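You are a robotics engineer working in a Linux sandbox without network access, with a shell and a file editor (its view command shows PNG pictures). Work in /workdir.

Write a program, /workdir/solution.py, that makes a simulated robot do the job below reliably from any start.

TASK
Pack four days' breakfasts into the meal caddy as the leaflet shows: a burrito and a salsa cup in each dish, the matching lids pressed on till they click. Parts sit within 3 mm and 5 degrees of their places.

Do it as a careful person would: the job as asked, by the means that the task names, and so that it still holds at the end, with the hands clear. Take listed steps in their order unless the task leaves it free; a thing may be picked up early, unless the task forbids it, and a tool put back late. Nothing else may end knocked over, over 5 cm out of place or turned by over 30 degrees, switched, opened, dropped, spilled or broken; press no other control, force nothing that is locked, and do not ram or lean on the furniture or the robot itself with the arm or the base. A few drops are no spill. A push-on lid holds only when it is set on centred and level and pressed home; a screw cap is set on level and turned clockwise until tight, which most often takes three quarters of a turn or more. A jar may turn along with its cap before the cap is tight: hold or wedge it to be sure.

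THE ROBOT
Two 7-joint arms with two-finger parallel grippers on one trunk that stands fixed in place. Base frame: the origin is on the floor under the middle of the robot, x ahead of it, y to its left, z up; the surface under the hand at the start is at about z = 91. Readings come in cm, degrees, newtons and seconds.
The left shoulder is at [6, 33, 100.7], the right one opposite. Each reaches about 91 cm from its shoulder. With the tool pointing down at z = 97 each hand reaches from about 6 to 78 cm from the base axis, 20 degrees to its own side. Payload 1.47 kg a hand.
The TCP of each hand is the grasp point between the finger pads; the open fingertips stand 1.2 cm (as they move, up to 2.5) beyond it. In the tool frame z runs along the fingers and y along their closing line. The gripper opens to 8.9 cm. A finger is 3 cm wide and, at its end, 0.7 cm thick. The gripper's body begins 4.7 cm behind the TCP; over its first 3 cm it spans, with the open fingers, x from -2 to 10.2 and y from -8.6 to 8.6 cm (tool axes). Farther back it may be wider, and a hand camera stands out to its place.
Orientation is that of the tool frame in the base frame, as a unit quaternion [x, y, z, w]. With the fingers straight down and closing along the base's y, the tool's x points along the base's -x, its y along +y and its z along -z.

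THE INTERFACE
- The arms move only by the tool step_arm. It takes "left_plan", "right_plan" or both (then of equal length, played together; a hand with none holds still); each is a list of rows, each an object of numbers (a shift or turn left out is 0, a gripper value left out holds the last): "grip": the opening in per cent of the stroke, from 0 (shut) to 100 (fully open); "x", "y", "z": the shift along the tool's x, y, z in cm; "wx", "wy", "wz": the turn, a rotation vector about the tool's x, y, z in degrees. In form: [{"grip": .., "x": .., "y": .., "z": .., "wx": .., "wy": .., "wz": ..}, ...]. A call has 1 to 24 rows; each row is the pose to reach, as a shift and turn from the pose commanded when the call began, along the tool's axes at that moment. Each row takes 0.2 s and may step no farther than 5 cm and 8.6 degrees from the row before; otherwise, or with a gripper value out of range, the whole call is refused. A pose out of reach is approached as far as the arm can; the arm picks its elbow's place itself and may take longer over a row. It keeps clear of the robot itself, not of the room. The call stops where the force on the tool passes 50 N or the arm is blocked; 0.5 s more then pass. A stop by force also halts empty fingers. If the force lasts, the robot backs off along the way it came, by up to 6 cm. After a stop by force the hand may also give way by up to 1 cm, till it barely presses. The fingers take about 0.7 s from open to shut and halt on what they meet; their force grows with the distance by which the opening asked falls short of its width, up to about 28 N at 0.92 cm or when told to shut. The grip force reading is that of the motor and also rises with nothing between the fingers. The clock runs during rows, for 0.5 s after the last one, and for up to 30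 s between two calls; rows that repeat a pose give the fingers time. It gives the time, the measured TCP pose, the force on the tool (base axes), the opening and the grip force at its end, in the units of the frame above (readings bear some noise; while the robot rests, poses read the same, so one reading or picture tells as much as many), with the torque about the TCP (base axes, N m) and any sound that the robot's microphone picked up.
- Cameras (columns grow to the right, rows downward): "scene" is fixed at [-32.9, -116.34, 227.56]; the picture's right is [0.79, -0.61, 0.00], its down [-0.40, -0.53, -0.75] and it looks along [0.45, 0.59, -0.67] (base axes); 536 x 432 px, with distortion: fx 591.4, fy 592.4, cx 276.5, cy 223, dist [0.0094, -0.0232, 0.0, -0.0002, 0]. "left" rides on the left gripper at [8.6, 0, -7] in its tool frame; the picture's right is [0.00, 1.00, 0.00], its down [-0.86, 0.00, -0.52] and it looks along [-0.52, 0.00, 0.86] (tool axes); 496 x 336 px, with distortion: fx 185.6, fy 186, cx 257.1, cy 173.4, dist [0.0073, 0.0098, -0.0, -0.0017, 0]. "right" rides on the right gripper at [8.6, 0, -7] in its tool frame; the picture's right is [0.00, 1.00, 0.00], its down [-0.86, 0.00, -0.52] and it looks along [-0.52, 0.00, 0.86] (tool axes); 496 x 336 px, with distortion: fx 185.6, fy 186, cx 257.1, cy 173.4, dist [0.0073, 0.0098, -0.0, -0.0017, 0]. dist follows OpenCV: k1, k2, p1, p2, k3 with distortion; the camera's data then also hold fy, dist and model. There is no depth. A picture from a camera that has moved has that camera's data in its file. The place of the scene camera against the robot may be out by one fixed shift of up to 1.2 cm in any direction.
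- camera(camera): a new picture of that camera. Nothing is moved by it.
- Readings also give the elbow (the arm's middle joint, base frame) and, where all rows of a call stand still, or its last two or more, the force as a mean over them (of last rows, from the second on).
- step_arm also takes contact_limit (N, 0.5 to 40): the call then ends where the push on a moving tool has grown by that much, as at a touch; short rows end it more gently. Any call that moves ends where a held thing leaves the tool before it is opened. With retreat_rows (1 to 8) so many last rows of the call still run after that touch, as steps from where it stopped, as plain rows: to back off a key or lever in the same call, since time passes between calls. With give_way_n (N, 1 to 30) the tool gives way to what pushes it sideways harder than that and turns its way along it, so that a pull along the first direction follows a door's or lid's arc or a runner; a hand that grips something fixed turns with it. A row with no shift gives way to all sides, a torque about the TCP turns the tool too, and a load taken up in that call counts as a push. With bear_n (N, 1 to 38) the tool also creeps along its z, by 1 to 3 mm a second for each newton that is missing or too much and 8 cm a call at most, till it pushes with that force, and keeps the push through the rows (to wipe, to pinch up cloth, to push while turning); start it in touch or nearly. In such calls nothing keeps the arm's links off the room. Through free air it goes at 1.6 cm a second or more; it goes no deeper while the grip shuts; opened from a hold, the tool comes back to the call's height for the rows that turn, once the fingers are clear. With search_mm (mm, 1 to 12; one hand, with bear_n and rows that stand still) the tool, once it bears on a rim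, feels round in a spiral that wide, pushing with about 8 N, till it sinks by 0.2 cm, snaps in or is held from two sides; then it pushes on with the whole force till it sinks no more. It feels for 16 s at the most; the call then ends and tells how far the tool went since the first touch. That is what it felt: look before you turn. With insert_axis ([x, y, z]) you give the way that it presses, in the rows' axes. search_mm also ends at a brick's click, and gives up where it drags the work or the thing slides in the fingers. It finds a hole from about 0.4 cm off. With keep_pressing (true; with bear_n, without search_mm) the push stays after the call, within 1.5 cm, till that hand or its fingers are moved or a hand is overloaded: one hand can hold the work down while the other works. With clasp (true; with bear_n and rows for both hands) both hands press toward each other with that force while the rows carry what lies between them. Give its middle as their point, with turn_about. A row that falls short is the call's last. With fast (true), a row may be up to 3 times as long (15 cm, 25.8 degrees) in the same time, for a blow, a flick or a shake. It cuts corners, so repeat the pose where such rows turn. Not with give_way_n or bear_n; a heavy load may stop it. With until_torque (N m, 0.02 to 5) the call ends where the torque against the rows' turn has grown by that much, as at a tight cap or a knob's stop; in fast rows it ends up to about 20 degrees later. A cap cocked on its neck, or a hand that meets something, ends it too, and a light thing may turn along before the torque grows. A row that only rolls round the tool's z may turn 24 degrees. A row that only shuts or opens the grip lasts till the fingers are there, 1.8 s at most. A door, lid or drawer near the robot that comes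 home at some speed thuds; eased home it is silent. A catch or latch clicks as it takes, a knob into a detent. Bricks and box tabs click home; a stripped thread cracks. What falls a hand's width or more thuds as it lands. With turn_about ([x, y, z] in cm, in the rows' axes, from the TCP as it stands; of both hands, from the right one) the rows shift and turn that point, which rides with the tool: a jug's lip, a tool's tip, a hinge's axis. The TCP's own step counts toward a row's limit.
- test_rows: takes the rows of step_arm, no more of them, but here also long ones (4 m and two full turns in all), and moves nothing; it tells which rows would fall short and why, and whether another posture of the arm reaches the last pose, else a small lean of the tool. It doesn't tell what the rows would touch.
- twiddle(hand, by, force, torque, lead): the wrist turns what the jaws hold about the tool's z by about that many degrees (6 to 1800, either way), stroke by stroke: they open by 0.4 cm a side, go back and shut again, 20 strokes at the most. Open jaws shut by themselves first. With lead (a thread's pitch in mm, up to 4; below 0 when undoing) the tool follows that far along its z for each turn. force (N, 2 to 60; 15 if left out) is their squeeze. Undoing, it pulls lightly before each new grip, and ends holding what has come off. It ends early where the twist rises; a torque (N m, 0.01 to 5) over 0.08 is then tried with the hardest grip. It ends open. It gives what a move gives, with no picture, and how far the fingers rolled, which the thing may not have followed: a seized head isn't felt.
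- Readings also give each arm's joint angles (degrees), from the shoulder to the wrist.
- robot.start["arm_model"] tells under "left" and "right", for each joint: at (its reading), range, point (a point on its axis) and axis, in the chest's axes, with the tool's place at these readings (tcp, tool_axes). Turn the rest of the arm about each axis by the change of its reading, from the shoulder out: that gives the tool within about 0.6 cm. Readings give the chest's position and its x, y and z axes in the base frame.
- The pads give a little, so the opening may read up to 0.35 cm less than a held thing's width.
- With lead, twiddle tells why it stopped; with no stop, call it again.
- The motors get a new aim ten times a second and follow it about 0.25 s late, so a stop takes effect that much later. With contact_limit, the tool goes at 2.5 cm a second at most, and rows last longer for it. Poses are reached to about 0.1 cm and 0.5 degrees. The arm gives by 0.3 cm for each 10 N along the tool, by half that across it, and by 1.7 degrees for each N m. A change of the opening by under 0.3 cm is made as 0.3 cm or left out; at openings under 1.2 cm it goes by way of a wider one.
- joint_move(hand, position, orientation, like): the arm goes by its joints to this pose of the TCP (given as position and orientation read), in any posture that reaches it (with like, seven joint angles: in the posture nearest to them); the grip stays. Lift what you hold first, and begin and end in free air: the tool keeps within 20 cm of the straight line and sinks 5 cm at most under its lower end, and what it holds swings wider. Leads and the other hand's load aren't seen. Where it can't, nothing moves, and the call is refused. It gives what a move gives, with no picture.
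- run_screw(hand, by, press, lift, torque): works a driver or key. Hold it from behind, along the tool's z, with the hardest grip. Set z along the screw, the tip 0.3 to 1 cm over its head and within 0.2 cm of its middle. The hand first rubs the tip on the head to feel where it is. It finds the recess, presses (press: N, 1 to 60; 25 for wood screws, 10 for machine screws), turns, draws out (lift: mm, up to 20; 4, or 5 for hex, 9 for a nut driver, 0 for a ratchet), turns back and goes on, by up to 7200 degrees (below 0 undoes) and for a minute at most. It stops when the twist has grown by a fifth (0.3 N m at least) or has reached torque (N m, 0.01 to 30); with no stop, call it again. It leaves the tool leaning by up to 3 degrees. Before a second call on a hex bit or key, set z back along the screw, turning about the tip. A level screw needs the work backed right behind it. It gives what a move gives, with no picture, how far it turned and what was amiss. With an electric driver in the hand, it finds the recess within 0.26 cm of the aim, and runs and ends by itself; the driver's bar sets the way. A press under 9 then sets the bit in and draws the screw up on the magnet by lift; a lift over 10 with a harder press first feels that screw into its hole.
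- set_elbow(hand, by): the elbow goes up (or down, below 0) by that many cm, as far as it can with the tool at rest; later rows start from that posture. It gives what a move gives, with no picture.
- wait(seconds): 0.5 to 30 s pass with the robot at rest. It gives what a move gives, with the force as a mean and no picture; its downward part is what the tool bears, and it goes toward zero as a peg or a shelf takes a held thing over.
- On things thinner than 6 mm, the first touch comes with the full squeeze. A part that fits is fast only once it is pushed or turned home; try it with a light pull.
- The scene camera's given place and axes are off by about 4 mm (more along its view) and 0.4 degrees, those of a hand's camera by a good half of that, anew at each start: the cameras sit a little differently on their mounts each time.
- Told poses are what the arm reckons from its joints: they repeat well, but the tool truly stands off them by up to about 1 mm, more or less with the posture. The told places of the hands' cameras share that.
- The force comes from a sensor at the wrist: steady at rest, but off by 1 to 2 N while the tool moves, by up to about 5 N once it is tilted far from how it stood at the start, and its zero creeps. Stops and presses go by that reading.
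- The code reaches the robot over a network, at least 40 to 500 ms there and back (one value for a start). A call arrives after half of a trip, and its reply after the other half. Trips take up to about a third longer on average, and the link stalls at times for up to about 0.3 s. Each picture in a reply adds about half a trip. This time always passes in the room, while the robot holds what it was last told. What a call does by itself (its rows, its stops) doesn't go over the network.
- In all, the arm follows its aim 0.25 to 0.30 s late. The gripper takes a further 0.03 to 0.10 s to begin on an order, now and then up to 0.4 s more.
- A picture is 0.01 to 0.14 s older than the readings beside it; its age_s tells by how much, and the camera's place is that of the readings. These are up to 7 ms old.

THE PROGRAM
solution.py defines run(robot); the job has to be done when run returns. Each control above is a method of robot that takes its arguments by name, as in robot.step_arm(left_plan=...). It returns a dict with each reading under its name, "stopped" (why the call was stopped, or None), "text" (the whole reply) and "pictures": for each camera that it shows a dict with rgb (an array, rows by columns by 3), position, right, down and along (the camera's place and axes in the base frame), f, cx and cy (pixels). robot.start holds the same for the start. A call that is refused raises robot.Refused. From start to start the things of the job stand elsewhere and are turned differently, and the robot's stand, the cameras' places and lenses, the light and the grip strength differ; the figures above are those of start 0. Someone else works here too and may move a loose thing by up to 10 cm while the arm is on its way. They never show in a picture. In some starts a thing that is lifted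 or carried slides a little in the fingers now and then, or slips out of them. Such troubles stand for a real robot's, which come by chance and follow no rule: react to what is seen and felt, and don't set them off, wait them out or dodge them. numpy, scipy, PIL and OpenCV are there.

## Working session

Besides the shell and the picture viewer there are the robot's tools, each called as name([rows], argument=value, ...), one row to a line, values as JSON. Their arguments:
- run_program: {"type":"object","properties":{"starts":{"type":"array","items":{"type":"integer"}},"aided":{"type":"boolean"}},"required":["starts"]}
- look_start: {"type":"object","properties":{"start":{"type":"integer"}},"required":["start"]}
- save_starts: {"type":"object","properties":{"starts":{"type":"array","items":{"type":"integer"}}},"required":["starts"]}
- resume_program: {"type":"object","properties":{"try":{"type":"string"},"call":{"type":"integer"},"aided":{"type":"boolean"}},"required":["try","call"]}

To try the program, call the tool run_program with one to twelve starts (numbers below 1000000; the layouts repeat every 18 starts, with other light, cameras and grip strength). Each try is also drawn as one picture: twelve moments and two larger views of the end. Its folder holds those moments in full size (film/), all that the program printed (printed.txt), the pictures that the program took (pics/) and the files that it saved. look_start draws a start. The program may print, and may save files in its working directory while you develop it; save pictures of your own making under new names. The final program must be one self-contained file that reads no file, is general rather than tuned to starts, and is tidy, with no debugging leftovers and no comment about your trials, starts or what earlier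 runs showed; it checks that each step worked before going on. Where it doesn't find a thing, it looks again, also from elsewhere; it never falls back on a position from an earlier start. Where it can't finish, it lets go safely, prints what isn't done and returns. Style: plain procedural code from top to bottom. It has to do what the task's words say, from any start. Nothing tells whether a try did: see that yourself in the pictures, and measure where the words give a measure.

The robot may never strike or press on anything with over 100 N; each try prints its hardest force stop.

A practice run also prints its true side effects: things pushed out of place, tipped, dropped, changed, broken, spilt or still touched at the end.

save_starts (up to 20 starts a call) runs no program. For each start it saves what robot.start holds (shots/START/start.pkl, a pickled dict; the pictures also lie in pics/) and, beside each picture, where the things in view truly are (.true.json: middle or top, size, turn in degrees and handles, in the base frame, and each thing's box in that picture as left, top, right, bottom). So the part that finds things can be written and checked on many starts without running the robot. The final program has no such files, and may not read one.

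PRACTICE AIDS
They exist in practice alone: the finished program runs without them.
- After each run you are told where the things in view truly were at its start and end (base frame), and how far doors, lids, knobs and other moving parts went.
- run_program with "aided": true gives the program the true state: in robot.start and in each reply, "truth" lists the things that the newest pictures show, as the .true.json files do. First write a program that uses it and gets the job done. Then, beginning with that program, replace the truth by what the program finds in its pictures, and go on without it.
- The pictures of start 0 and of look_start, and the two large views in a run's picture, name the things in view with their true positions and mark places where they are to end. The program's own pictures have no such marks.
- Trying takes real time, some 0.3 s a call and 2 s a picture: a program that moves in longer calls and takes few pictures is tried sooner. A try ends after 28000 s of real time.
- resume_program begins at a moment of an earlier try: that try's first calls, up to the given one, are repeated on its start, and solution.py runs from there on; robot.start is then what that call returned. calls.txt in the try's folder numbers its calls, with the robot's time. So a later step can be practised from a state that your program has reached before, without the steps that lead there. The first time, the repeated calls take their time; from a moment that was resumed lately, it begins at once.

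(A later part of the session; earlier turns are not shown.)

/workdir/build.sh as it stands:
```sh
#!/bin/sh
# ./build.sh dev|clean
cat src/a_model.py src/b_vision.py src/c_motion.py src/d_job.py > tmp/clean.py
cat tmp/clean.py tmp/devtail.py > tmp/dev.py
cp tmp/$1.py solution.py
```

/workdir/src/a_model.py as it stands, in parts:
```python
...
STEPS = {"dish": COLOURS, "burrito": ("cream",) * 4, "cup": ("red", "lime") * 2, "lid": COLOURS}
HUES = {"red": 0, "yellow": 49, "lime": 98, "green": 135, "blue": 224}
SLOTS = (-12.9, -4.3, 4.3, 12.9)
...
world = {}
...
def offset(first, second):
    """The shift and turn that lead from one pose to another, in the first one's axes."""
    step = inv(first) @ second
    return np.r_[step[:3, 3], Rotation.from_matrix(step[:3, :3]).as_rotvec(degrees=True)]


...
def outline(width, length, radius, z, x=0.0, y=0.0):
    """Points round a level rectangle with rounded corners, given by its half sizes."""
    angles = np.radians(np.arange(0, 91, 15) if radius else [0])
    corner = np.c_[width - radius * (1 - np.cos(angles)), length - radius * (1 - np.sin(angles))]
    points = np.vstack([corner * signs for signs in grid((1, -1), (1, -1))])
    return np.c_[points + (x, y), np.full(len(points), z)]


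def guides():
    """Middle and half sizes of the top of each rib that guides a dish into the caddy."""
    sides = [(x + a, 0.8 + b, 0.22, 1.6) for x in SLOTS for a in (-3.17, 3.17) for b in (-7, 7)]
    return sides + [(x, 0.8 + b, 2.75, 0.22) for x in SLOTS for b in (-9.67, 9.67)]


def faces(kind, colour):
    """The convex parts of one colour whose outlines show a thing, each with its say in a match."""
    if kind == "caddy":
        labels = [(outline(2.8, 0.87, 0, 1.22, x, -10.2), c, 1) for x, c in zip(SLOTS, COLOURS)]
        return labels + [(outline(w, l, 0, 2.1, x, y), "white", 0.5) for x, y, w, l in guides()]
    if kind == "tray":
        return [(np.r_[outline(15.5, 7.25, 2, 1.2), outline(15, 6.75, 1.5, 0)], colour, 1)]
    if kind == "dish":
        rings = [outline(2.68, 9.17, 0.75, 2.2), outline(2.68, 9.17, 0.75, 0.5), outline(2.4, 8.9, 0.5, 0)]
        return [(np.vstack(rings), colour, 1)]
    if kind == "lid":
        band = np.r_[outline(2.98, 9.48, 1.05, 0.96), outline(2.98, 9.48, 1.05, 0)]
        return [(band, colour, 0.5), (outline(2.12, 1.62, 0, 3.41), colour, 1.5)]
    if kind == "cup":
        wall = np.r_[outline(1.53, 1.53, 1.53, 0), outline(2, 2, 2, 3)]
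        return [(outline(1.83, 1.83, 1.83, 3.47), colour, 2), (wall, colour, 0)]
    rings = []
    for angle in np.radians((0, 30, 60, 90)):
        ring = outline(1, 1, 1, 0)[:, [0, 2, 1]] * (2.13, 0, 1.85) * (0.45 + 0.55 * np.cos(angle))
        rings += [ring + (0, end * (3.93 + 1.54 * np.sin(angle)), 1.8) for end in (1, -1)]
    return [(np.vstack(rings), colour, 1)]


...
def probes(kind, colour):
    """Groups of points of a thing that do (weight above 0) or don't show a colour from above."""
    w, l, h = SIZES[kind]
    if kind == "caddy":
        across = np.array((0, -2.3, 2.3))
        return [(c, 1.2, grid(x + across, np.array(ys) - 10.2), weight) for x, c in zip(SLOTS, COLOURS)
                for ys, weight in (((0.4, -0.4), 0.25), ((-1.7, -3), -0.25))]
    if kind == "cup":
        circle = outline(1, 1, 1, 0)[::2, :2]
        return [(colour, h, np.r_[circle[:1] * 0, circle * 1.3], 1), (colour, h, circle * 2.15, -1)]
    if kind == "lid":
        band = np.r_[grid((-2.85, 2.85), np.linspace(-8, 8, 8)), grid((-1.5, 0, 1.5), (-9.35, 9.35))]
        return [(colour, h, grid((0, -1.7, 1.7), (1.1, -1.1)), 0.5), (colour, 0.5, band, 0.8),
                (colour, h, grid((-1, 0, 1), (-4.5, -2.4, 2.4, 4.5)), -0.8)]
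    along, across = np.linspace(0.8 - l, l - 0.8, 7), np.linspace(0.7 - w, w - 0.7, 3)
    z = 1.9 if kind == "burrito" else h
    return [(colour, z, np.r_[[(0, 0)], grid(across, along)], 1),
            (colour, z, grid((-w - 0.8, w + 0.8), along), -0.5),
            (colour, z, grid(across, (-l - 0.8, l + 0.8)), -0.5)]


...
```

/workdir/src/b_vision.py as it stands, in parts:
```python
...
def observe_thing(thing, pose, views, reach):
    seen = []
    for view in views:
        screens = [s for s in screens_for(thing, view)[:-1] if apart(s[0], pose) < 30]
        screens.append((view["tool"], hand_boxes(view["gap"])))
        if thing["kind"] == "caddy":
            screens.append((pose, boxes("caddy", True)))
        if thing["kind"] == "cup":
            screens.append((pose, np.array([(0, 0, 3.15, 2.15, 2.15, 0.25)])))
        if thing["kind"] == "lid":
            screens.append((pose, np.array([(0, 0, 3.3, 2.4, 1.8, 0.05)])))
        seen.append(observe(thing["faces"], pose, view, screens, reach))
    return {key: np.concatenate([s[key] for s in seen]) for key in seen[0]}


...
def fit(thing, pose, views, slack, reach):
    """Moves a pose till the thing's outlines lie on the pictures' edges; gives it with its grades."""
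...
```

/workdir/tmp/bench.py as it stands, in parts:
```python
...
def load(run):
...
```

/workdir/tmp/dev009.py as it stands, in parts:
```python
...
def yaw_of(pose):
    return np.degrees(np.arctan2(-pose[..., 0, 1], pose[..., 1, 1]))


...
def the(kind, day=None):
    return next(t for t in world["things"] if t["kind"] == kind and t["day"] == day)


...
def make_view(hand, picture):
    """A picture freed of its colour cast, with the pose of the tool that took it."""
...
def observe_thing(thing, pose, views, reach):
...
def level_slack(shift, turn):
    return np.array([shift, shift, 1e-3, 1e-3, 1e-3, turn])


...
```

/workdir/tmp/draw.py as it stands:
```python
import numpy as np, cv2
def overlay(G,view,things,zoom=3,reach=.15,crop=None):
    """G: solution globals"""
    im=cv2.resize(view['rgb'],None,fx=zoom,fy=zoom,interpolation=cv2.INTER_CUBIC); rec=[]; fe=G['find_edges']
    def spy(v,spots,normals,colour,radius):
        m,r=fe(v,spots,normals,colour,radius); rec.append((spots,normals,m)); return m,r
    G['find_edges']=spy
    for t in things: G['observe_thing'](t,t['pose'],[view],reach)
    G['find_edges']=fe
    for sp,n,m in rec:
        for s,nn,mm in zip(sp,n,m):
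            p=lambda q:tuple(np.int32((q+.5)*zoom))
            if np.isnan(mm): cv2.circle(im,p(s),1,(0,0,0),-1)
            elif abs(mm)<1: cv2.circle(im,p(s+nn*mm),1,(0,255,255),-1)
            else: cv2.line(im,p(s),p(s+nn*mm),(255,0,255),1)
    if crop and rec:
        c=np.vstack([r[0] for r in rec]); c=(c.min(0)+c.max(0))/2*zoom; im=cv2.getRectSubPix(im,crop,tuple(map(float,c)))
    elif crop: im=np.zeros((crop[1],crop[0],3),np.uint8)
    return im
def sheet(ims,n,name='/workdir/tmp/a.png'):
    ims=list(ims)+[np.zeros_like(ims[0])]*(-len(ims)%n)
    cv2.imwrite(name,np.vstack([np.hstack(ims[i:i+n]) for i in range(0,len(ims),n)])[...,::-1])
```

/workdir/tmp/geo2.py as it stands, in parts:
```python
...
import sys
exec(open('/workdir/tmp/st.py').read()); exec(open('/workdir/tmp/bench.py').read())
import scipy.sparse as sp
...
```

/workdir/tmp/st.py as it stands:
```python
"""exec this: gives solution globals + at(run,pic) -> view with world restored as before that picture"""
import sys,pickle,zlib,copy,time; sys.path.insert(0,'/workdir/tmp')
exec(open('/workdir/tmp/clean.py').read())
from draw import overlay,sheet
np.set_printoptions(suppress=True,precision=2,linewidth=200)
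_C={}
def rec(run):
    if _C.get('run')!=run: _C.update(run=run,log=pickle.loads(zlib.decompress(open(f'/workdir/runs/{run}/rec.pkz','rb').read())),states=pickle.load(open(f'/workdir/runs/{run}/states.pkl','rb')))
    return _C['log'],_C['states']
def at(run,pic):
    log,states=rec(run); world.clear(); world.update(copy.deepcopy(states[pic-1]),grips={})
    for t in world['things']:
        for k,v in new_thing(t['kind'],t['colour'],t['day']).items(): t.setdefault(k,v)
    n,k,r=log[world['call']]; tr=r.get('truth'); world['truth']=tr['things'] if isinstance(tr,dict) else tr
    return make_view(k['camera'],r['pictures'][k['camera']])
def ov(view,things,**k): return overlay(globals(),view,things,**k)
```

```bash
cd /workdir && cat > tmp/t_slide.py <<'E'
"""true in-hand changes from aided recordings"""
import sys
exec(open('/workdir/tmp/st.py').read())
for run in sys.argv[1:]:
    print('==',run); cur=None
    for l in open(f'runs/{run}/out.txt'):
        w=l.replace('[',' ').replace(']',' ').split()
        if w[1]=='held' and float(w[0])<(330 if run[-1]!='2' else 2000):
            o=np.array(w[5:11],float)
            if norm(o[:3])>.16 or norm(o[3:])>1: print(' '.join(l.split())[:190])
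E
python3 tmp/t_slide.py 009_start0 009_start8 009_start10 009_start2 | head -40; grep -h "left the tool" runs/009*/out.txt | cut -c1-60 | head -20; grep -h HEARD runs/009*/out.txt | awk '{print $3,$4,$5}' | sort | uniq -c
```

```text
== 009_start0
82.7 held WED dish True [ 0. 0.07 -0.34 -0.41 0. -0.42] 0.96/1.00 est-true [0.12 0.01 0.02] dyaw 0.3 tilt 0
205.8 held MON burrito True [-0.05 0.03 -0.46 -0.74 -0.02 0.44] 0.94/1.00 est-true [ 0.04 -0.02 0.02] dyaw 90.1 tilt 0
225.9 held WED burrito True [-0.04 0.04 -0. -0.04 -0.01 1.02] 0.84/0.88 0.82/0.86 est-true [0.02 0.04 0.06] dyaw 90.7 tilt 1
== 009_start8
222.5 held MON burrito True [-0.04 -0.09 0.03 -2.49 -0.01 0.16] 0.85/0.88 est-true [0.01 0.06 0.03] dyaw 89.8 tilt 1
295.1 held THU burrito True [-0.04 0.04 -0.07 -2.2 -0.01 0.43] 0.86/0.92 est-true [ 0.02 0. -0.02] dyaw 90.8 tilt 0
== 009_start10
== 009_start2
240.3 held WED burrito True [-0.01 -0.31 -0.44 -6.98 -0.01 -0.03] 0.91/1.00 est-true [-0.03 -0.06 -0.42] dyaw 89.9 tilt 1
359.8 held WED lid True [-0.01 -0.33 -0.31 -0.15 -0.02 0.01] 0.53/0.59 0.63/0.65 0.32/0.54 0.63/0.66 0.31/0.40 0.75/0.77 est-true [-0.51 -0. -0.29] dyaw 0.1 tilt 0
665.1 held WED lid True [-0. -0.27 -0.27 -0.17 0. -0.23] 0.29/0.32 0.26/0.48 0.21/0.39 0.20/0.49 0.35/0.38 0.18/0.46 est-true [-0.42 0.01 -0.18] dyaw -0.3 tilt 0
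674.1 held WED lid True [-0.01 0.3 0.03 0.13 -0. 0.04] 0.11/0.32 0.20/0.37 0.20/0.45 0.38/0.41 0.22/0.43 0.22/0.34 est-true [-0.06 -0. -0.19] dyaw 0.3 tilt 0
711.0 held MON lid True [-0.01 -0.28 -0.23 -1.87 0.01 0.33] 0.80/0.82 est-true [-0.33 -0.02 -0.26] dyaw 0.5 tilt 0
780.0 held TUE lid True [-0.09 -0.27 -4.46 2.59 -0.01 0.64] 0.03/0.17 0.49/0.70 0.50/0.69 0.49/0.70 0.48/0.68 0.23/0.67 est-true [-0.16 0.34 0.1 ] dyaw -0.5 tilt 14
782.9 held TUE lid True [-0.04 -0.31 -4.47 2.88 0.05 0.21] 0.35/0.77 0.57/0.89 0.57/0.86 0.57/0.89 0.56/0.84 0.57/0.89 est-true [-0.14 0.32 0.13] dyaw -0.8 tilt 14
785.7 held TUE lid True [-0.05 -0.1 -4.11 3.07 0.07 0.42] 0.53/0.84 0.52/0.83 0.53/0.84 0.53/0.85 0.56/0.85 0.53/0.85 est-true [-0.03 0.3 0.36] dyaw -0.6 tilt 14
886.8 held TUE lid True [ 0.12 -0.01 -4.73 0.41 0.13 0.32] 0.23/0.50 0.58/0.78 0.58/0.78 0.57/0.77 0.58/0.78 0.23/0.54 est-true [-0.15 0.23 0.01] dyaw -0.8 tilt 5
925.0 held TUE lid True [ 0.01 -0.1 -0.22 -1.33 0.01 -0.03] 0.66/0.84 0.66/0.84 0.66/0.85 0.66/0.85 0.08/0.54 0.68/0.85 est-true [-0.18 0.04 -0.05] dyaw -0.5 tilt 1
933.1 held TUE lid True [ 0. 0.19 0.12 3.39 -0.03 -0.2 ] 0.68/0.92 0.69/0.92 0.09/0.51 0.67/0.91 0.10/0.58 0.27/0.67 est-true [-0.13 0.07 -0.04] dyaw 0.1 tilt 3
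996.0 held TUE lid True [ 0. -0.12 -0.02 -1.27 0.01 0.17] 0.82/0.84 est-true [-0.2 -0.05 -0. ] dyaw 0.6 tilt 1
1143.8 held TUE lid True [-0. -0.11 0.01 -1.99 0.02 0.08] 0.63/0.68 0.02/0.47 0.05/0.52 0.62/0.65 0.03/0.46 0.62/0.85 est-true [-0.19 -0.05 0.01] dyaw 0.4 tilt 1
1168.0 held TUE lid True [-0.02 -0.79 -0.07 -9.95 0.49 2.76] 0.64/0.84 0.60/0.84 0.05/0.51 0.60/0.84 0.05/0.49 0.26/0.69 est-true [-0.68 -0.07 -0.03] dyaw 3.2 tilt 1
1171.1 held TUE lid True [ 0.03 0.79 0.13 10.67 -0.01 -2.88] 0.82/0.84 est-true [-0.16 0.04 -0.13] dyaw 0.4 tilt 11
1188.4 held TUE lid True [ 0.01 0.21 0.12 3.63 -0.02 -0.09] 0.76/0.94 est-true [-0.15 -0.02 0.04] dyaw -0.4 tilt 4
 269.5 RECOVER RuntimeError: stopped in row 2 (left hand): t
 373.5 RECOVER RuntimeError: stopped in row 3 (left hand): t
 382.1 RECOVER RuntimeError: stopped in row 1 (right hand): 
 449.8 RECOVER RuntimeError: stopped in row 1 (right hand): 
 485.8 RECOVER RuntimeError: stopped in row 1 (right hand): 
 522.2 RECOVER RuntimeError: stopped in row 1 (right hand): 
 621.8 RECOVER RuntimeError: stopped in row 1 (right hand): 
 403.3 RECOVER RuntimeError: stopped in row 6 (right hand): 
      4 snap  
```

```bash
cd /workdir && tmp/lg 009_start2 695 783 "tray" | head -50; tmp/lg 009_start2 870 990 "tray\|fell short" | head -70
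```

```text
 697.2 press False
 697.2 PLAN MON lid try 1 right cost .6 take (66.84 -41.49 3.71 y178.0 t10.0) put (59.53 5.61 6.59 y-169.9 t10.0) 
 700.8 pic 75 call 385
 700.8 follow MON lid [-.04 0 -.87] .77/.79 e [-.12 .04 0 ] dyaw .1 tilt 0
 706.1 gap 4.95 -> 5.29 6.7 N
 711.0 pic 76 call 390
 711.0 held MON lid True [-.01 -.28 -.23 -1.87 .01 .33] .80/.82 e [-.33 -.02 -.26] dyaw .5 tilt 0
 711.0 follow caddy [-.06 -.02 -.24] .67/.70 e [.12 .12 .05] dyaw -.0 tilt 0
 716.6 lower .46 touch [.06 0 -.46 -.1 -.2 .09]
 719.1 pic 77 call 395
 719.1 held MON lid True [. .01 .01 .09 .01 .25] .74/.80 .76/.81 e [-.3 0 -.3] dyaw .3 tilt 2
 725.2 lower .28 touch [-.01 -.02 -.29 .07 .01 -.14]
 727.9 pic 78 call 400
 727.9 held MON lid True [0 .02 .01 .08 .01 -.02] .73/.80 .76/.81 e [-.3 0 -.24] dyaw .2 tilt 1
 733.6 lower .31 touch [.05 .11 -.3 -.4 -.3 .3 ]
 736.1 pic 79 call 405
 736.1 held MON lid True [0 .02 .01 .04 .01 -.04] .75/.80 .77/.81 e [-.32 -.01 -.19] dyaw .2 tilt 1
 736.1 follow caddy [.03 -.09 -.06] .61/.64 e [.05 .11 .05] dyaw -.1 tilt 0
 742.5 lower -.17 free [-.03 .05 .17 .03 .13 .37]
 743.7 gap 6.60 -> 6.65 .0 N
 744.9 pic 80 call 410
 744.9 put MON lid [-.03 .07 0 0 0 -.32] .77/.79 .77/.79 e [-.06 .09 -.02] dyaw -.2 tilt 0
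 752.2 HEARD snap
 757.4 press True
 757.4 PLAN TUE lid try 1 right cost .7 take (56.79 -63.19 3.71 y173.1 t10.0) put (61.26 -3.13 6.59 y-169.0 t10.0) 
 762.2 pic 81 call 417
 762.2 follow TUE lid [-.02 0 .03] .85/.87 e [-.08 0 0 ] dyaw .1 tilt 0
 766.8 gap 4.95 -> 5.24 6.8 N
 772.1 pic 82 call 422
 772.1 held TUE lid True [.01 -.04 -.02 -.16 -.02 .01] .79/.81 .61/.63 e [-.16 -.01 .02] dyaw .1 tilt 0
 772.1 follow caddy LOST [0 0 .] .47/.49 e [.07 .12 .05] dyaw .1 tilt 0
 772.1 find caddy False (61.27 -7.08 .00 y-79.9 t0.0) .18/.36 .17/.45 .12/.54 .13/.17 .07/.10 s0.00 e [.07 .12 .05] dyaw .1 tilt 0
 775.9 pic 83 call 424
 775.9 find caddy True (61.31 -7.09 .00 y-79.8 t0.0) .70/.73 .06/.09 .19/.26 .08/.11 .12/.19 s0.00 e [.11 .11 .05] dyaw .2 tilt 0
 780.0 pic 84 call 426
 780.0 held TUE lid True [-.09 -.27 -4.46 2.59 -.01 .64] .03/.17 .49/.70 .50/.69 .49/.70 .48/.68 .23/.67 e [-.16 .34 .1 ] dyaw -.5 tilt 14
 780.0 follow caddy [.08 .08 -.16] .50/.52 e [.21 .05 .05] dyaw .0 tilt 0
 782.9 pic 85 call 428
 782.9 held TUE lid True [-.04 -.31 -4.47 2.88 .05 .21] .35/.77 .57/.89 .57/.86 .57/.89 .56/.84 .57/.89 e [-.14 .32 .13] dyaw -.8 tilt 14
 876.7 lower .35 touch [0 .02 -.36 .08 .23 -.02]
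 879.2 pic 100 call 481
 879.2 held TUE lid True [0 0 0 -.06 .04 -.07] .70/.72 .72/.75 .64/.66 e [-.13 .08 -.03] dyaw -.2 tilt 1
 879.2 follow caddy LOST [. 0 .] .41/.43 e [.19 .09 .05] dyaw .0 tilt 0
 879.2 find caddy False (61.39 -7.11 .00 y-80.0 t0.0) .08/.11 .14/.36 .07/.09 .05/.07 .11/.34 s0.00 e [.19 .09 .05] dyaw .0 tilt 0
 882.9 pic 101 call 483
 882.9 find caddy True (61.32 -7.11 .00 y-79.9 t0.0) .58/.61 .07/.12 .13/.15 .10/.20 .10/.15 s0.00 e [.12 .09 .05] dyaw .1 tilt 0
 886.8 pic 102 call 485
 886.8 held TUE lid True [.12 -.01 -4.73 .41 .13 .32] .23/.50 .58/.78 .58/.78 .57/.77 .58/.78 .23/.54 e [-.15 .23 .01] dyaw -.8 tilt 5
 886.8 follow caddy [.03 .07 -.08] .54/.56 e [.19 .07 .05] dyaw .0 tilt 0
 889.7 pic 103 call 487
 889.7 held TUE lid False [0 0 0 . 0 -.] .42/.63 .43/.63 .42/.63 .42/.63 .42/.63 .42/.63 
 889.7 RECOVER RuntimeError: it doesn't show between the fingers
 902.9 gap 8.89 -> 8.83 .0 N
 907.9 pic 104 call 495
 907.9 follow caddy [-.01 -.12 .2 ] .86/.89 e [.07 .06 .05] dyaw .2 tilt 0
 907.9 find TUE lid False (41.02 -1.31 -.52 y-.0 t0.2) .02/.99 .00/.80 .01/.74 .17/.41 .03/.49 s1.52 
 910.0 pic 105 call 497
 910.0 find TUE lid False (41.02 -1.31 -.52 y-.0 t0.2) -.00/1.00 .00/1.00 .00/.76 .01/.98 .00/.99 s1.52 
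 910.0 FALLEN TUE lid False (41.02 -1.31 -.52 y-.0 t0.2) .02/.95 .01/.98 .01/.93 .04/.95 .00/1.00 .00/1.00 
 913.1 pic 106 call 499
 913.1 find TUE lid False (41.02 -1.31 -.52 y-.0 t0.2) .00/.65 .01/.60 .00/.77 .33/.48 .05/.54 s1.52 
 913.1 FALLEN TUE lid True (61.34 -2.90 3.28 y-79.7 t5.6) .02/.95 .01/.98 .01/.93 .04/.95 .84/.98 .84/.98 e [-.16 -.07 .17] dyaw -.7 tilt 5
 913.1 PLAN TUE lid try 4 right cost 5.0 take (61.10 -3.30 6.97 y-169.6 t12.4) put (61.09 -2.41 6.59 y-169.5 t10.0) 
 917.4 pic 107 call 502
 917.4 follow caddy [0 .11 -.08] .68/.71 e [.18 .05 .05] dyaw .1 tilt 0
 917.4 follow TUE lid [-.03 .05 .2 ] .77/.79 e [-.11 -.03 .18] dyaw -.5 tilt 5
 922.1 gap 4.95 -> 5.41 11.1 N
 925.0 pic 108 call 507
 925.0 held TUE lid True [.01 -.1 -.22 -1.33 .01 -.03] .66/.84 .66/.84 .66/.85 .66/.85 .08/.54 .68/.85 e [-.18 .04 -.05] dyaw -.5 tilt 1
 930.7 lower 1.09 touch [.25 .06 -1.06 .22 .31 .21]
 933.1 pic 109 call 512
 933.1 held TUE lid True [0 .19 .12 3.39 -.03 -.2 ] .68/.92 .69/.92 .09/.51 .67/.91 .10/.58 .27/.67 e [-.13 .07 -.04] dyaw .1 tilt 3
 939.4 lower .51 touch [.12 .06 -.5 .18 .01 .07]
 941.7 pic 110 call 517
 941.7 held TUE lid True [0 . 0 .01 -.02 .01] .92/.94 .91/.93 e [-.1 .07 .02] dyaw -.5 tilt 0
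 947.1 lower .53 touch [.13 -.03 -.51 -.27 -.25 -.09]
 949.5 pic 111 call 522
 949.5 held TUE lid True [0 . 0 .01 -.03 .02] .91/.93 .91/.93 e [-.17 0 -.02] dyaw -.5 tilt 0
 955.0 lower .52 touch [.11 .01 -.51 -.3 -.13 -.11]
 957.4 pic 112 call 527
 957.4 held TUE lid True [0 0 0 .01 -.03 .02] .92/.94 .91/.93 e [-.19 .04 -.03] dyaw -.4 tilt 0
 963.1 lower .5 touch [.1 .01 -.49 .13 -.08 -.11]
 965.5 pic 113 call 532
 965.5 held TUE lid True [0 . 0 .01 -.02 .01] .91/.93 .92/.93 e [-.12 .02 0 ] dyaw -.4 tilt 0
 970.1 lower 1.22 touch [.13 -.03 -1.22 .05 .28 .21]
 972.5 pic 114 call 537
 972.5 held TUE lid True [0 .01 0 .07 -.02 -.05] .91/.93 .92/.94 e [-.07 .05 -.03] dyaw -.3 tilt 1
 977.8 lower .51 touch [-.01 .05 -.51 -.23 -.14 -.33]
 983.9 lower .49 touch [.04 -.01 -.49 -.38 -.27 .24]
 985.0 gap 6.60 -> 6.65 .0 N
 986.3 pic 115 call 545
 986.3 put TUE lid [.11 -.08 .28 .52 -6.03 -.18] .48/.81 .93/.96 e [-.08 -.01 .05] dyaw .3 tilt 5
 986.3 PLAN TUE lid try 5 right cost .7 take (60.93 -2.15 6.85 y-169.7 t12.1) put (61.09 -2.41 6.59 y-169.5 t10.0) 
 988.6 pic 116 call 548
```

```bash
cd /workdir && python3 - <<'E'
import re
p='src/a_model.py'; s=open(p).read()
s=s.replace('''    sides = [(x + a, 0.8 + b, 0.22, 1.6) for x in SLOTS for a in (-3.17, 3.17) for b in (-7, 7)]
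    return sides + [(x, 0.8 + b, 2.75, 0.22) for x in SLOTS for b in (-9.67, 9.67)]''','''    sides = [(x + a, 0.9 + b, 0.22, 1.6) for x in SLOTS for a in (-3.18, 3.18) for b in (-7, 7)]
    return sides + [(x, 0.9 + b, 2.79, 0.22) for x in SLOTS for b in (-9.72, 9.72)]''')
s=s.replace("outline(2.8, 0.87, 0, 1.22, x, -10.2)","outline(2.79, 0.86, 0, 1.21, x, -10.06)").replace("outline(w, l, 0, 2.1, x, y)","outline(w, l, 0, 2.05, x, y)").replace("np.array(ys) - 10.2","np.array(ys) - 10.06")
s=s.replace("[outline(2.68, 9.17, 0.75, 2.2), outline(2.68, 9.17, 0.75, 0.5), outline(2.4, 8.9, 0.5, 0)]","[outline(2.7, 9.2, 0.83, 2.1), outline(2.62, 9.14, 0.83, 0.45), outline(2.4, 8.9, 0.5, 0)]")
s=s.replace("np.r_[outline(2.98, 9.48, 1.05, 0.96), outline(2.98, 9.48, 1.05, 0)]","np.r_[outline(2.97, 9.49, 1.12, 0.82), outline(2.97, 9.49, 1.12, 0)]").replace("outline(2.12, 1.62, 0, 3.41)","outline(2.12, 1.61, 0, 3.38)")
s=s.replace("outline(1.83, 1.83, 1.83, 3.47)","outline(1.77, 1.77, 1.77, 3.41)")
s=s.replace("(2.13, 0, 1.85) * (0.45 + 0.55 * np.cos(angle))","(2.13, 0, 1.74) * (0.48 + 0.52 * np.cos(angle))").replace("(3.93 + 1.54 * np.sin(angle)), 1.8)","(3.92 + 1.53 * np.sin(angle)), 1.82)")
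s=s.replace('"lime": 98','"lime": 104')
open(p,'w').write(s)
p='src/b_vision.py'; s=open(p).read()
s=s.replace("np.array([(0, 0, 3.3, 2.4, 1.8, 0.05)])","np.array([(0, -1, 2.3, 2.62, 7, 1.0)])")
open(p,'w').write(s)
E
./build.sh dev; cat > tmp/t3.py <<'E'
exec(open('/workdir/tmp/st.py').read())
ims=[]
for pic in (45,76,82,100,108,110):
    v=at('009_start2',pic); t=world['held']; t['pose']=v['tool']@world['in hand']
    p,s,_=fit(t,t['pose'],[v],np.array([0.03,1,1,10,.1,1]),.5); print(pic,offset(t['pose'],p),s)
    ims.append(ov(v,[t],zoom=2.5,crop=(500,680),reach=.3))
sheet(ims,3)
E
python3 tmp/t3.py
```

```text
45 [ 0.02  0.04  0.05 -0.88  0.01  0.22] 0.8278391824209674
76 [ 0.   -0.16 -0.11 -1.2  -0.    0.35] 0.7913098093133695
82 [-0.   -0.12 -0.08 -0.61 -0.01 -0.13] 0.8175417469742433
100 [ 0.01  0.02  0.09 -0.49  0.02  0.08] 0.6572406458868344
108 [ 0.   -0.05 -0.12 -1.36  0.   -0.12] 0.6758222006110509
110 [-0.    0.02  0.04  0.41 -0.   -0.09] 0.9272741086415643
```

View /workdir/tmp/a.png

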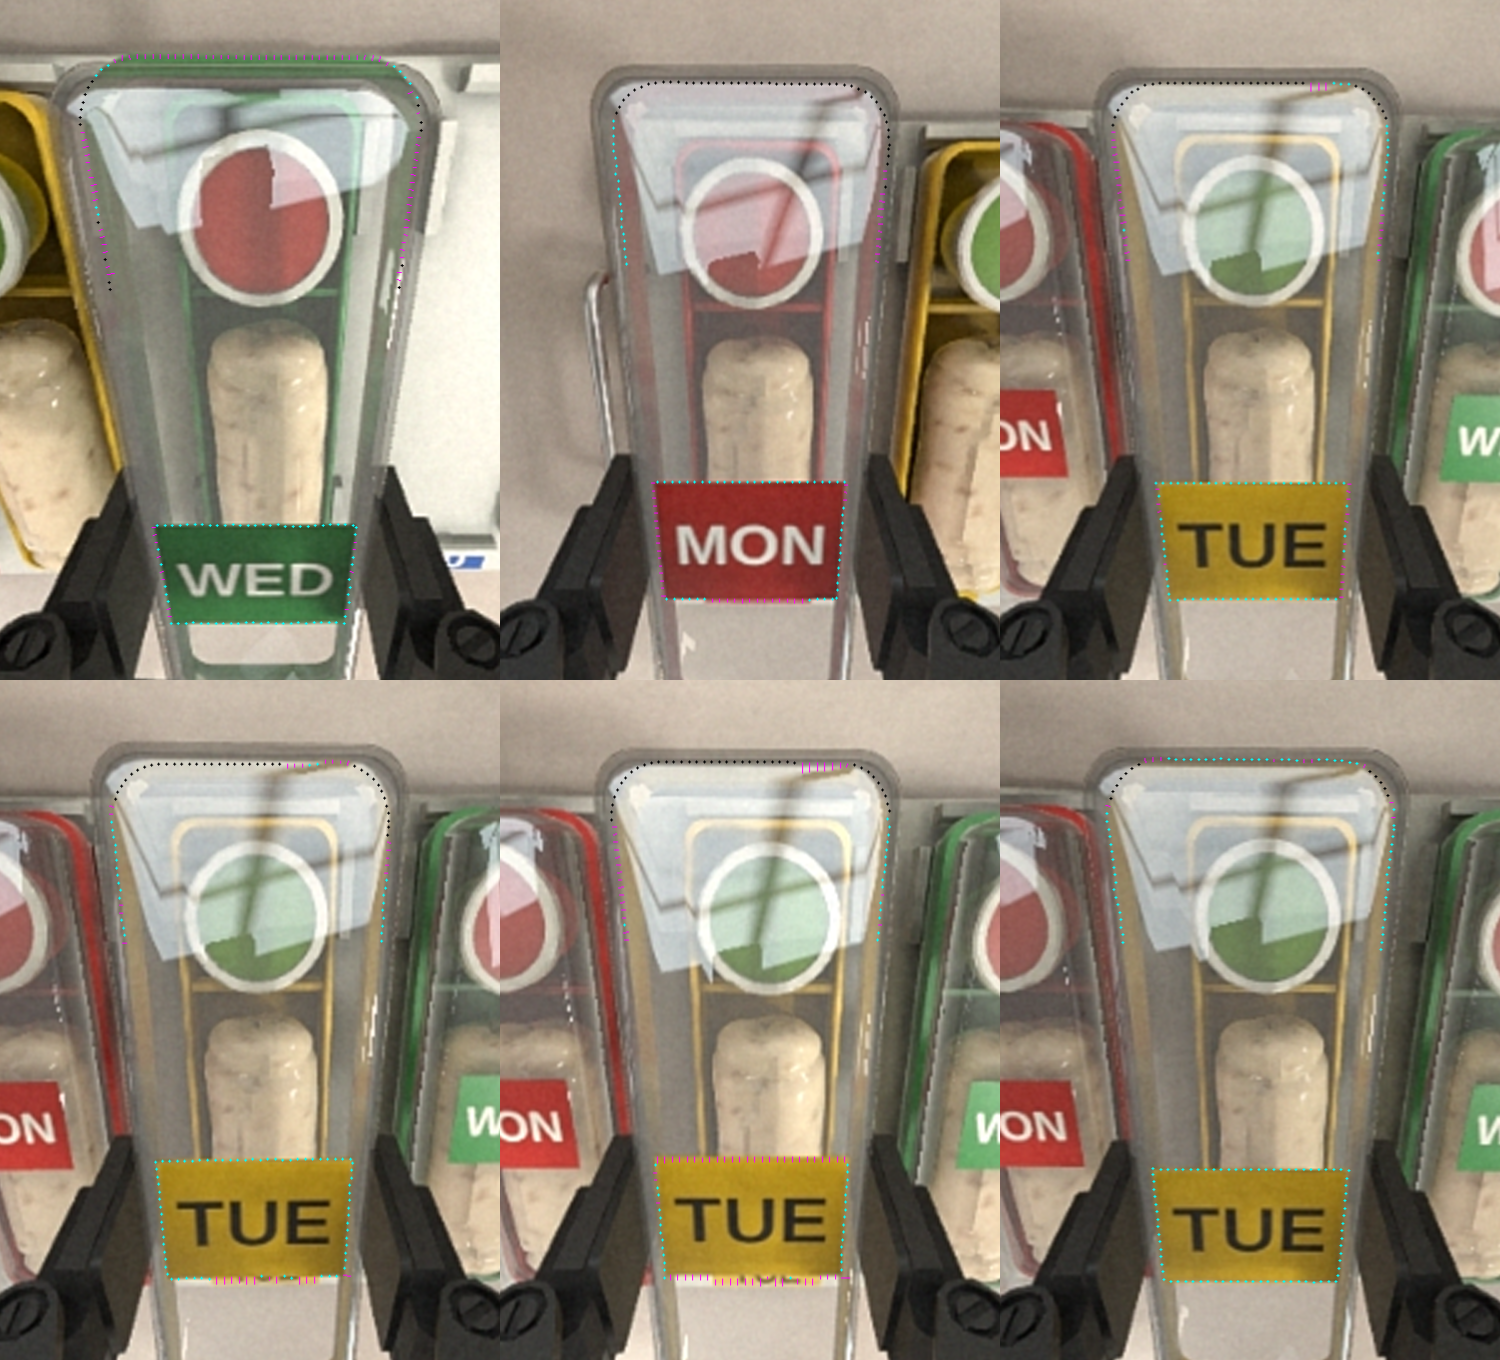

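```bash
cd /workdir && cat tmp/t_plan.py; cat tmp/truth.py | head -30; python3 tmp/t_plan.py 11 2>&1 | head -30; python3 - <<'E'
import json,glob
seen={}
for f in glob.glob('/workdir/shots/11/pics/*.true.json'):
    d=json.load(open(f)); d=d['things'] if isinstance(d,dict) else d
    for x in d: seen[(x['name'],tuple(x.get('centre',x.get('top',[]))))]=x.get('yaw')
for k in sorted(seen): print(k,seen[k])
E
```

```text
import sys,time,pickle; sys.path.insert(0,'/workdir/tmp')
exec(open('/workdir/tmp/clean.py').read())
from truth import truth
for st in map(int,sys.argv[1:]):
    world.clear(); world.update({'grips':{},'held':None})
    world['things']=[new_thing('caddy','white'),new_thing('tray','red')]+[new_thing(k,c,d) for k in STEPS for d,c in enumerate(STEPS[k])]
    for x in sorted(truth(st),key=lambda x:-x['centre'][1]):
        k=x['name'].split()[-1]; c=x['name'].split()[0]; c='lime' if (k,c)==('cup','green') else c
        t=next(t for t in world['things'] if t['lost'] and t['kind']==k and (k in('caddy','burrito') or t['colour']==c))
        t.update(lost=False,pose=frame((*x['centre'][:2],x['foot_top_z'][0]),(0,0,x['yaw']-90*(k=='burrito'))))
    b=[t['pose'][:2,3] for t in others() if t['kind']=='burrito']; d=b[-1]-b[0]
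    the('tray').update(lost=False,pose=frame((*np.mean(b,0),91),(0,0,np.degrees(np.arctan2(d[1],d[0])))))
    world['leaflet']=(77.5 if np.mean(b,0)[0]>42 else 67.5,the('caddy')['pose'][1,3])
    feet=np.vstack([carried(t["pose"], foot_points(t["kind"])) for t in others()]); world["counter"]=feet[:, :2].min(0), feet[:, :2].max(0)
    out=[]; t0=time.time()
    for k in STEPS:
        while True:
            w=[t for t in waiting(k) if not t['lost']]
            if not w: break
            t=min(w,key=difficulty); t['tries']+=1; pl=plans_to(t,t['pose'],place_of(t),True)
            if pl[0]['cost']>14: c0=pl[0]['cost']; pl=sorted(pl+plans_by_way_of_counter(t),key=lambda p:p['cost'])
            p=pl[0]; tilt=np.degrees(np.arcsin(p['grip'][2,0]))
            if p['cost']>5: out.append('%s%d%s c%.0f t%.0f%s'%(k[0],t['day'],p['hand'][0].upper(),p['cost'],tilt,' RELAY(%.0f)'%c0 if p['spot'] is not None else ''))
            t['pose']=goal_of(t,p); t['packed']=p['spot'] is None
    print(st,'%.0fs'%(time.time()-t0),' | '.join(out))
import json,pickle,glob
def truth(i):
    th={}
    for c in ['scene','left','right']:
        for t in json.load(open(f'/workdir/shots/{i}/pics/000_{c}.true.json'))['things']:
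            th[(t['name'],tuple(t['centre']))]=t
    return [th[k] for k in sorted(th)]
11 5s d0L c11 t-10 | d2L cinf t-20 | l1R c16 t10 RELAY(inf)
('blue burrito dish', (63.0, 36.8, 92.1)) -89.0
('chilled burrito', (43.4, 35.8, 93.2)) -3.0
('chilled burrito', (43.6, 43.1, 93.2)) -1.0
('chilled burrito', (43.9, 50.4, 93.2)) -4.0
('chilled burrito', (44.1, 57.7, 93.2)) 0.0
('green burrito dish', (71.7, 64.0, 92.1)) -148.0
('green dome lid', (61.4, -23.5, 92.7)) -88.0
('green salsa cup', (38.5, -32.5, 92.7)) -109.0
('green salsa cup', (46.7, -33.3, 92.7)) -56.0
('meal caddy', (56.3, 2.5, 93.2)) -98.0
('red burrito dish', (76.6, 45.8, 92.1)) 81.0
('red dome lid', (74.7, -31.9, 92.7)) -91.0
('red salsa cup', (37.0, -42.6, 92.7)) 67.0
('red salsa cup', (42.1, -24.1, 92.7)) 133.0
('yellow burrito dish', (63.5, 28.8, 92.1)) -89.0
('yellow dome lid', (70.9, -52.4, 92.7)) 80.0
```

```bash
cd /workdir && cat > tmp/t3.py <<'E'
exec(open('/workdir/tmp/st.py').read())
ims=[]
for run,pic in (('009_start0',7),('009_start0',27),('009_start0',30),('009_start2',7),('009_start2',21)):
    v=at(run,pic); t=the('tray'); print(t['pose'][:3,3],yaw_of(t['pose']),t['lost'])
    if pic==7:
        r=[e for e in _C['log'][1:] if e[0]=='camera'][0][2]; v=make_view('left',r['pictures']['left'])
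    ims.append(ov(v,[t],zoom=1.5,reach=.5))
ims.append(cv2.resize(cv2.imread('shots/11/pics/000_scene.png')[60:330,100:500,::-1],ims[0].shape[1::-1]))
sheet(ims,2)
E
python3 tmp/t3.py
```

```text
[38.1  45.59 91.  ] 93.7477499360778 False
[38.1  45.59 91.  ] 93.7477499360778 True
[38.1  45.59 91.  ] 93.7477499360778 True
[45.58 34.97 91.  ] 90.18291538127255 False
[45.45 34.83 91.  ] 90.29230547149812 False
```

View /workdir/tmp/a.png

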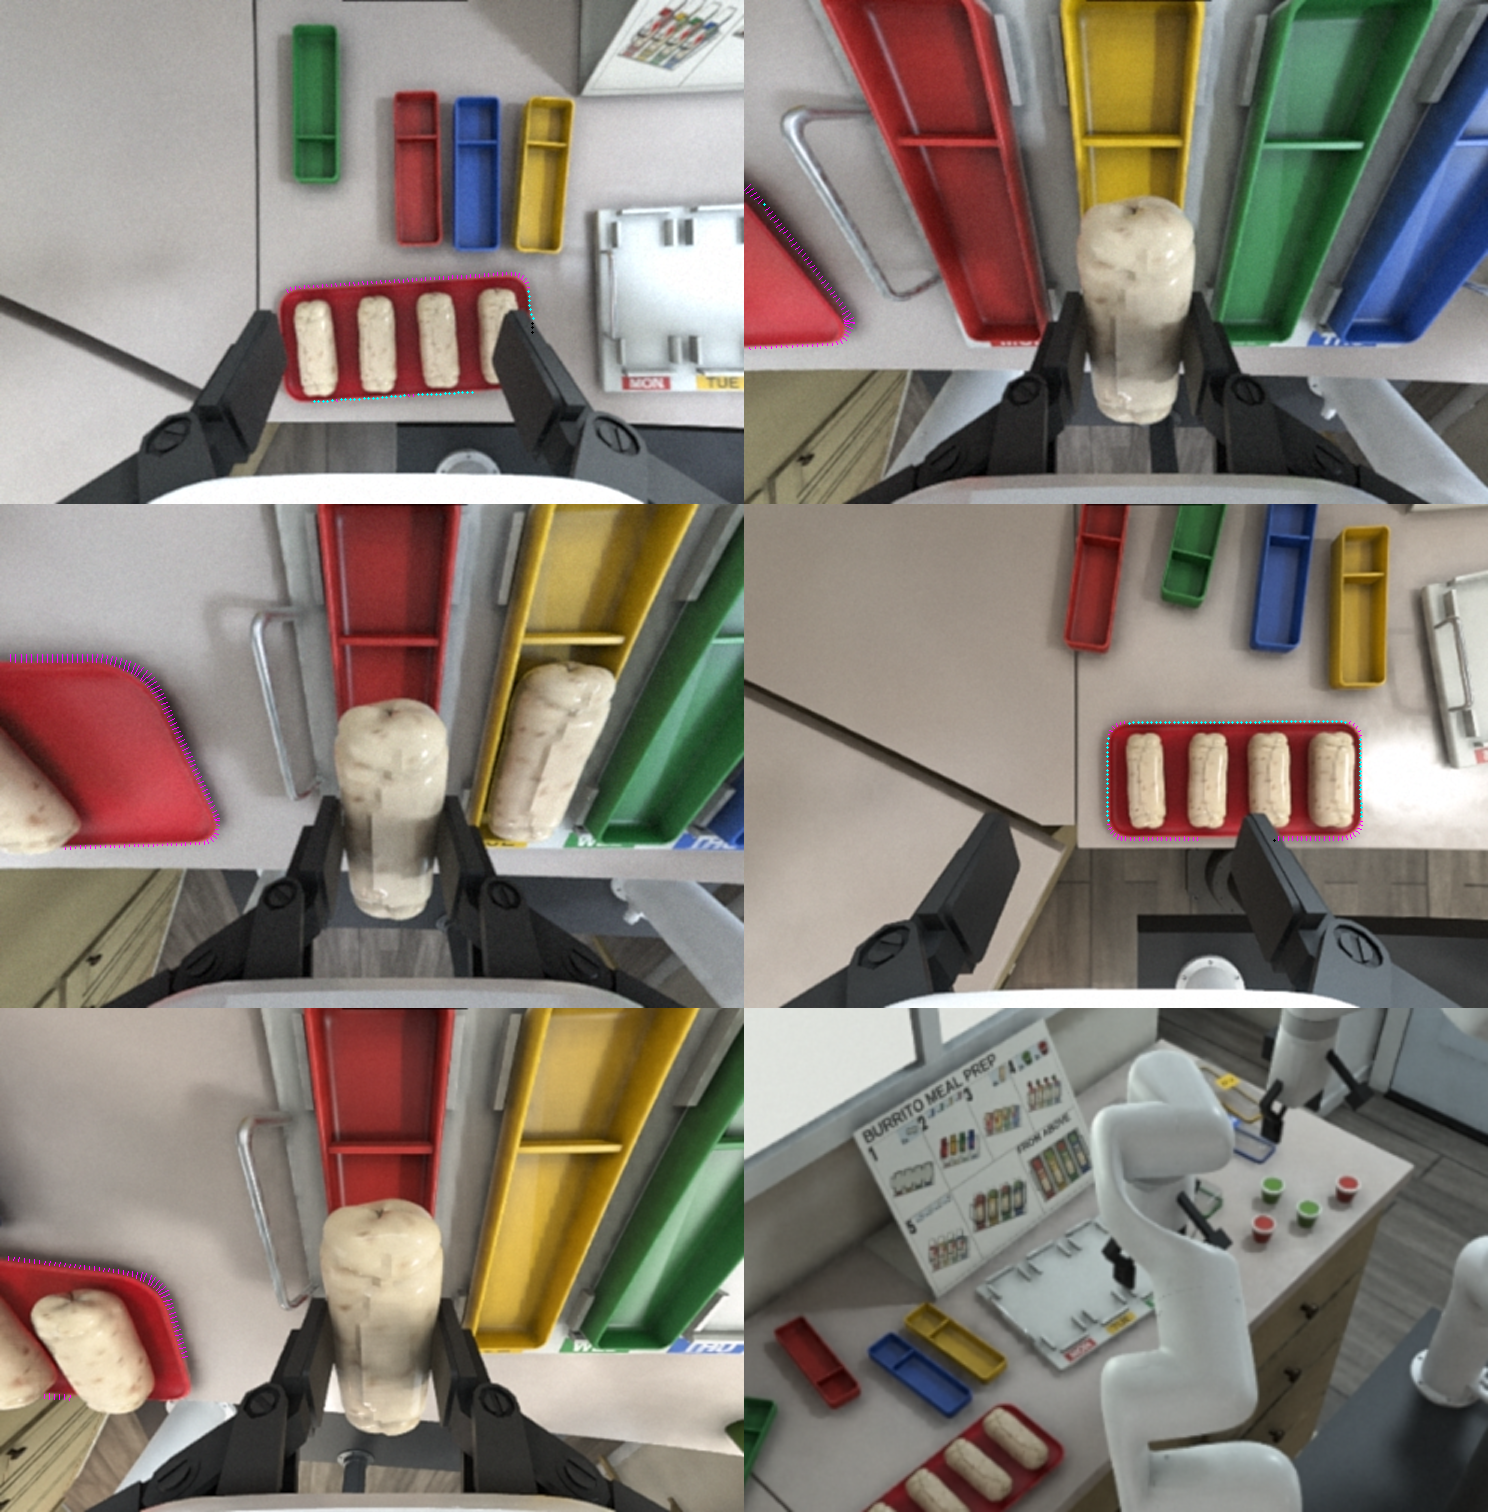

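```bash
cd /workdir && cat > tmp/t3.py <<'E'
exec(open('/workdir/tmp/st.py').read())
from scipy.optimize import minimize
S=[]
for run,pics in (('009_start0',(26,29,30,32)),('009_start2',(20,21,23)),):
    for pic in pics:
        v=at(run,pic); S.append((v,dict(world)))
    at(run,7)
    for i in (0,2):
        r=[e for e in _C['log'][1:] if e[0]=='camera'][i][2]; S.append((make_view('left',r['pictures']['left']),dict(world)))
def f(p,show=False):
    c=0
    for v,w in S:
        world.clear(); world.update(w); t=the('tray'); t['faces']=[(np.r_[outline(p[0],p[1],p[2],p[3]),outline(p[0]-p[4],p[1]-p[4],p[2]-.5,0)],'red',1)]
        pose,s,_=fit(t,t['pose'],[v],level_slack(.3,1),.5); m=observe_thing(t,pose,[v],.5)['miss']; c+=np.nanmean(np.log1p(m**2)) if np.isfinite(m).any() else 0
        if show: print(round(s,2),pose[:2,3],end=' ')
    return c
x0=np.array([15.3,6.95,2.5,1.0,.5])
r=minimize(f,x0,method='Nelder-Mead',options=dict(maxfev=160,initial_simplex=np.r_[[x0],x0+.25*np.eye(5)])); print(r.x,r.fun); f(r.x,True)
E
time python3 tmp/t3.py
```

```text
[15.59  7.03  2.56  1.03  1.03] 0.3995351035965247
0.95 [37.91 45.7 ] 0.97 [37.92 45.58] 0.95 [37.93 45.76] 0.96 [37.91 45.63] 0.64 [37.96 45.65] 0.08 [37.97 45.61] 0.96 [45.66 34.92] 0.9 [45.66 35.03] 0.96 [45.64 35.  ] 0.96 [45.73 34.98] 0.9 [45.71 34.91] 
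real	0m25.554s
user	0m25.165s
sys	0m0.544s
```

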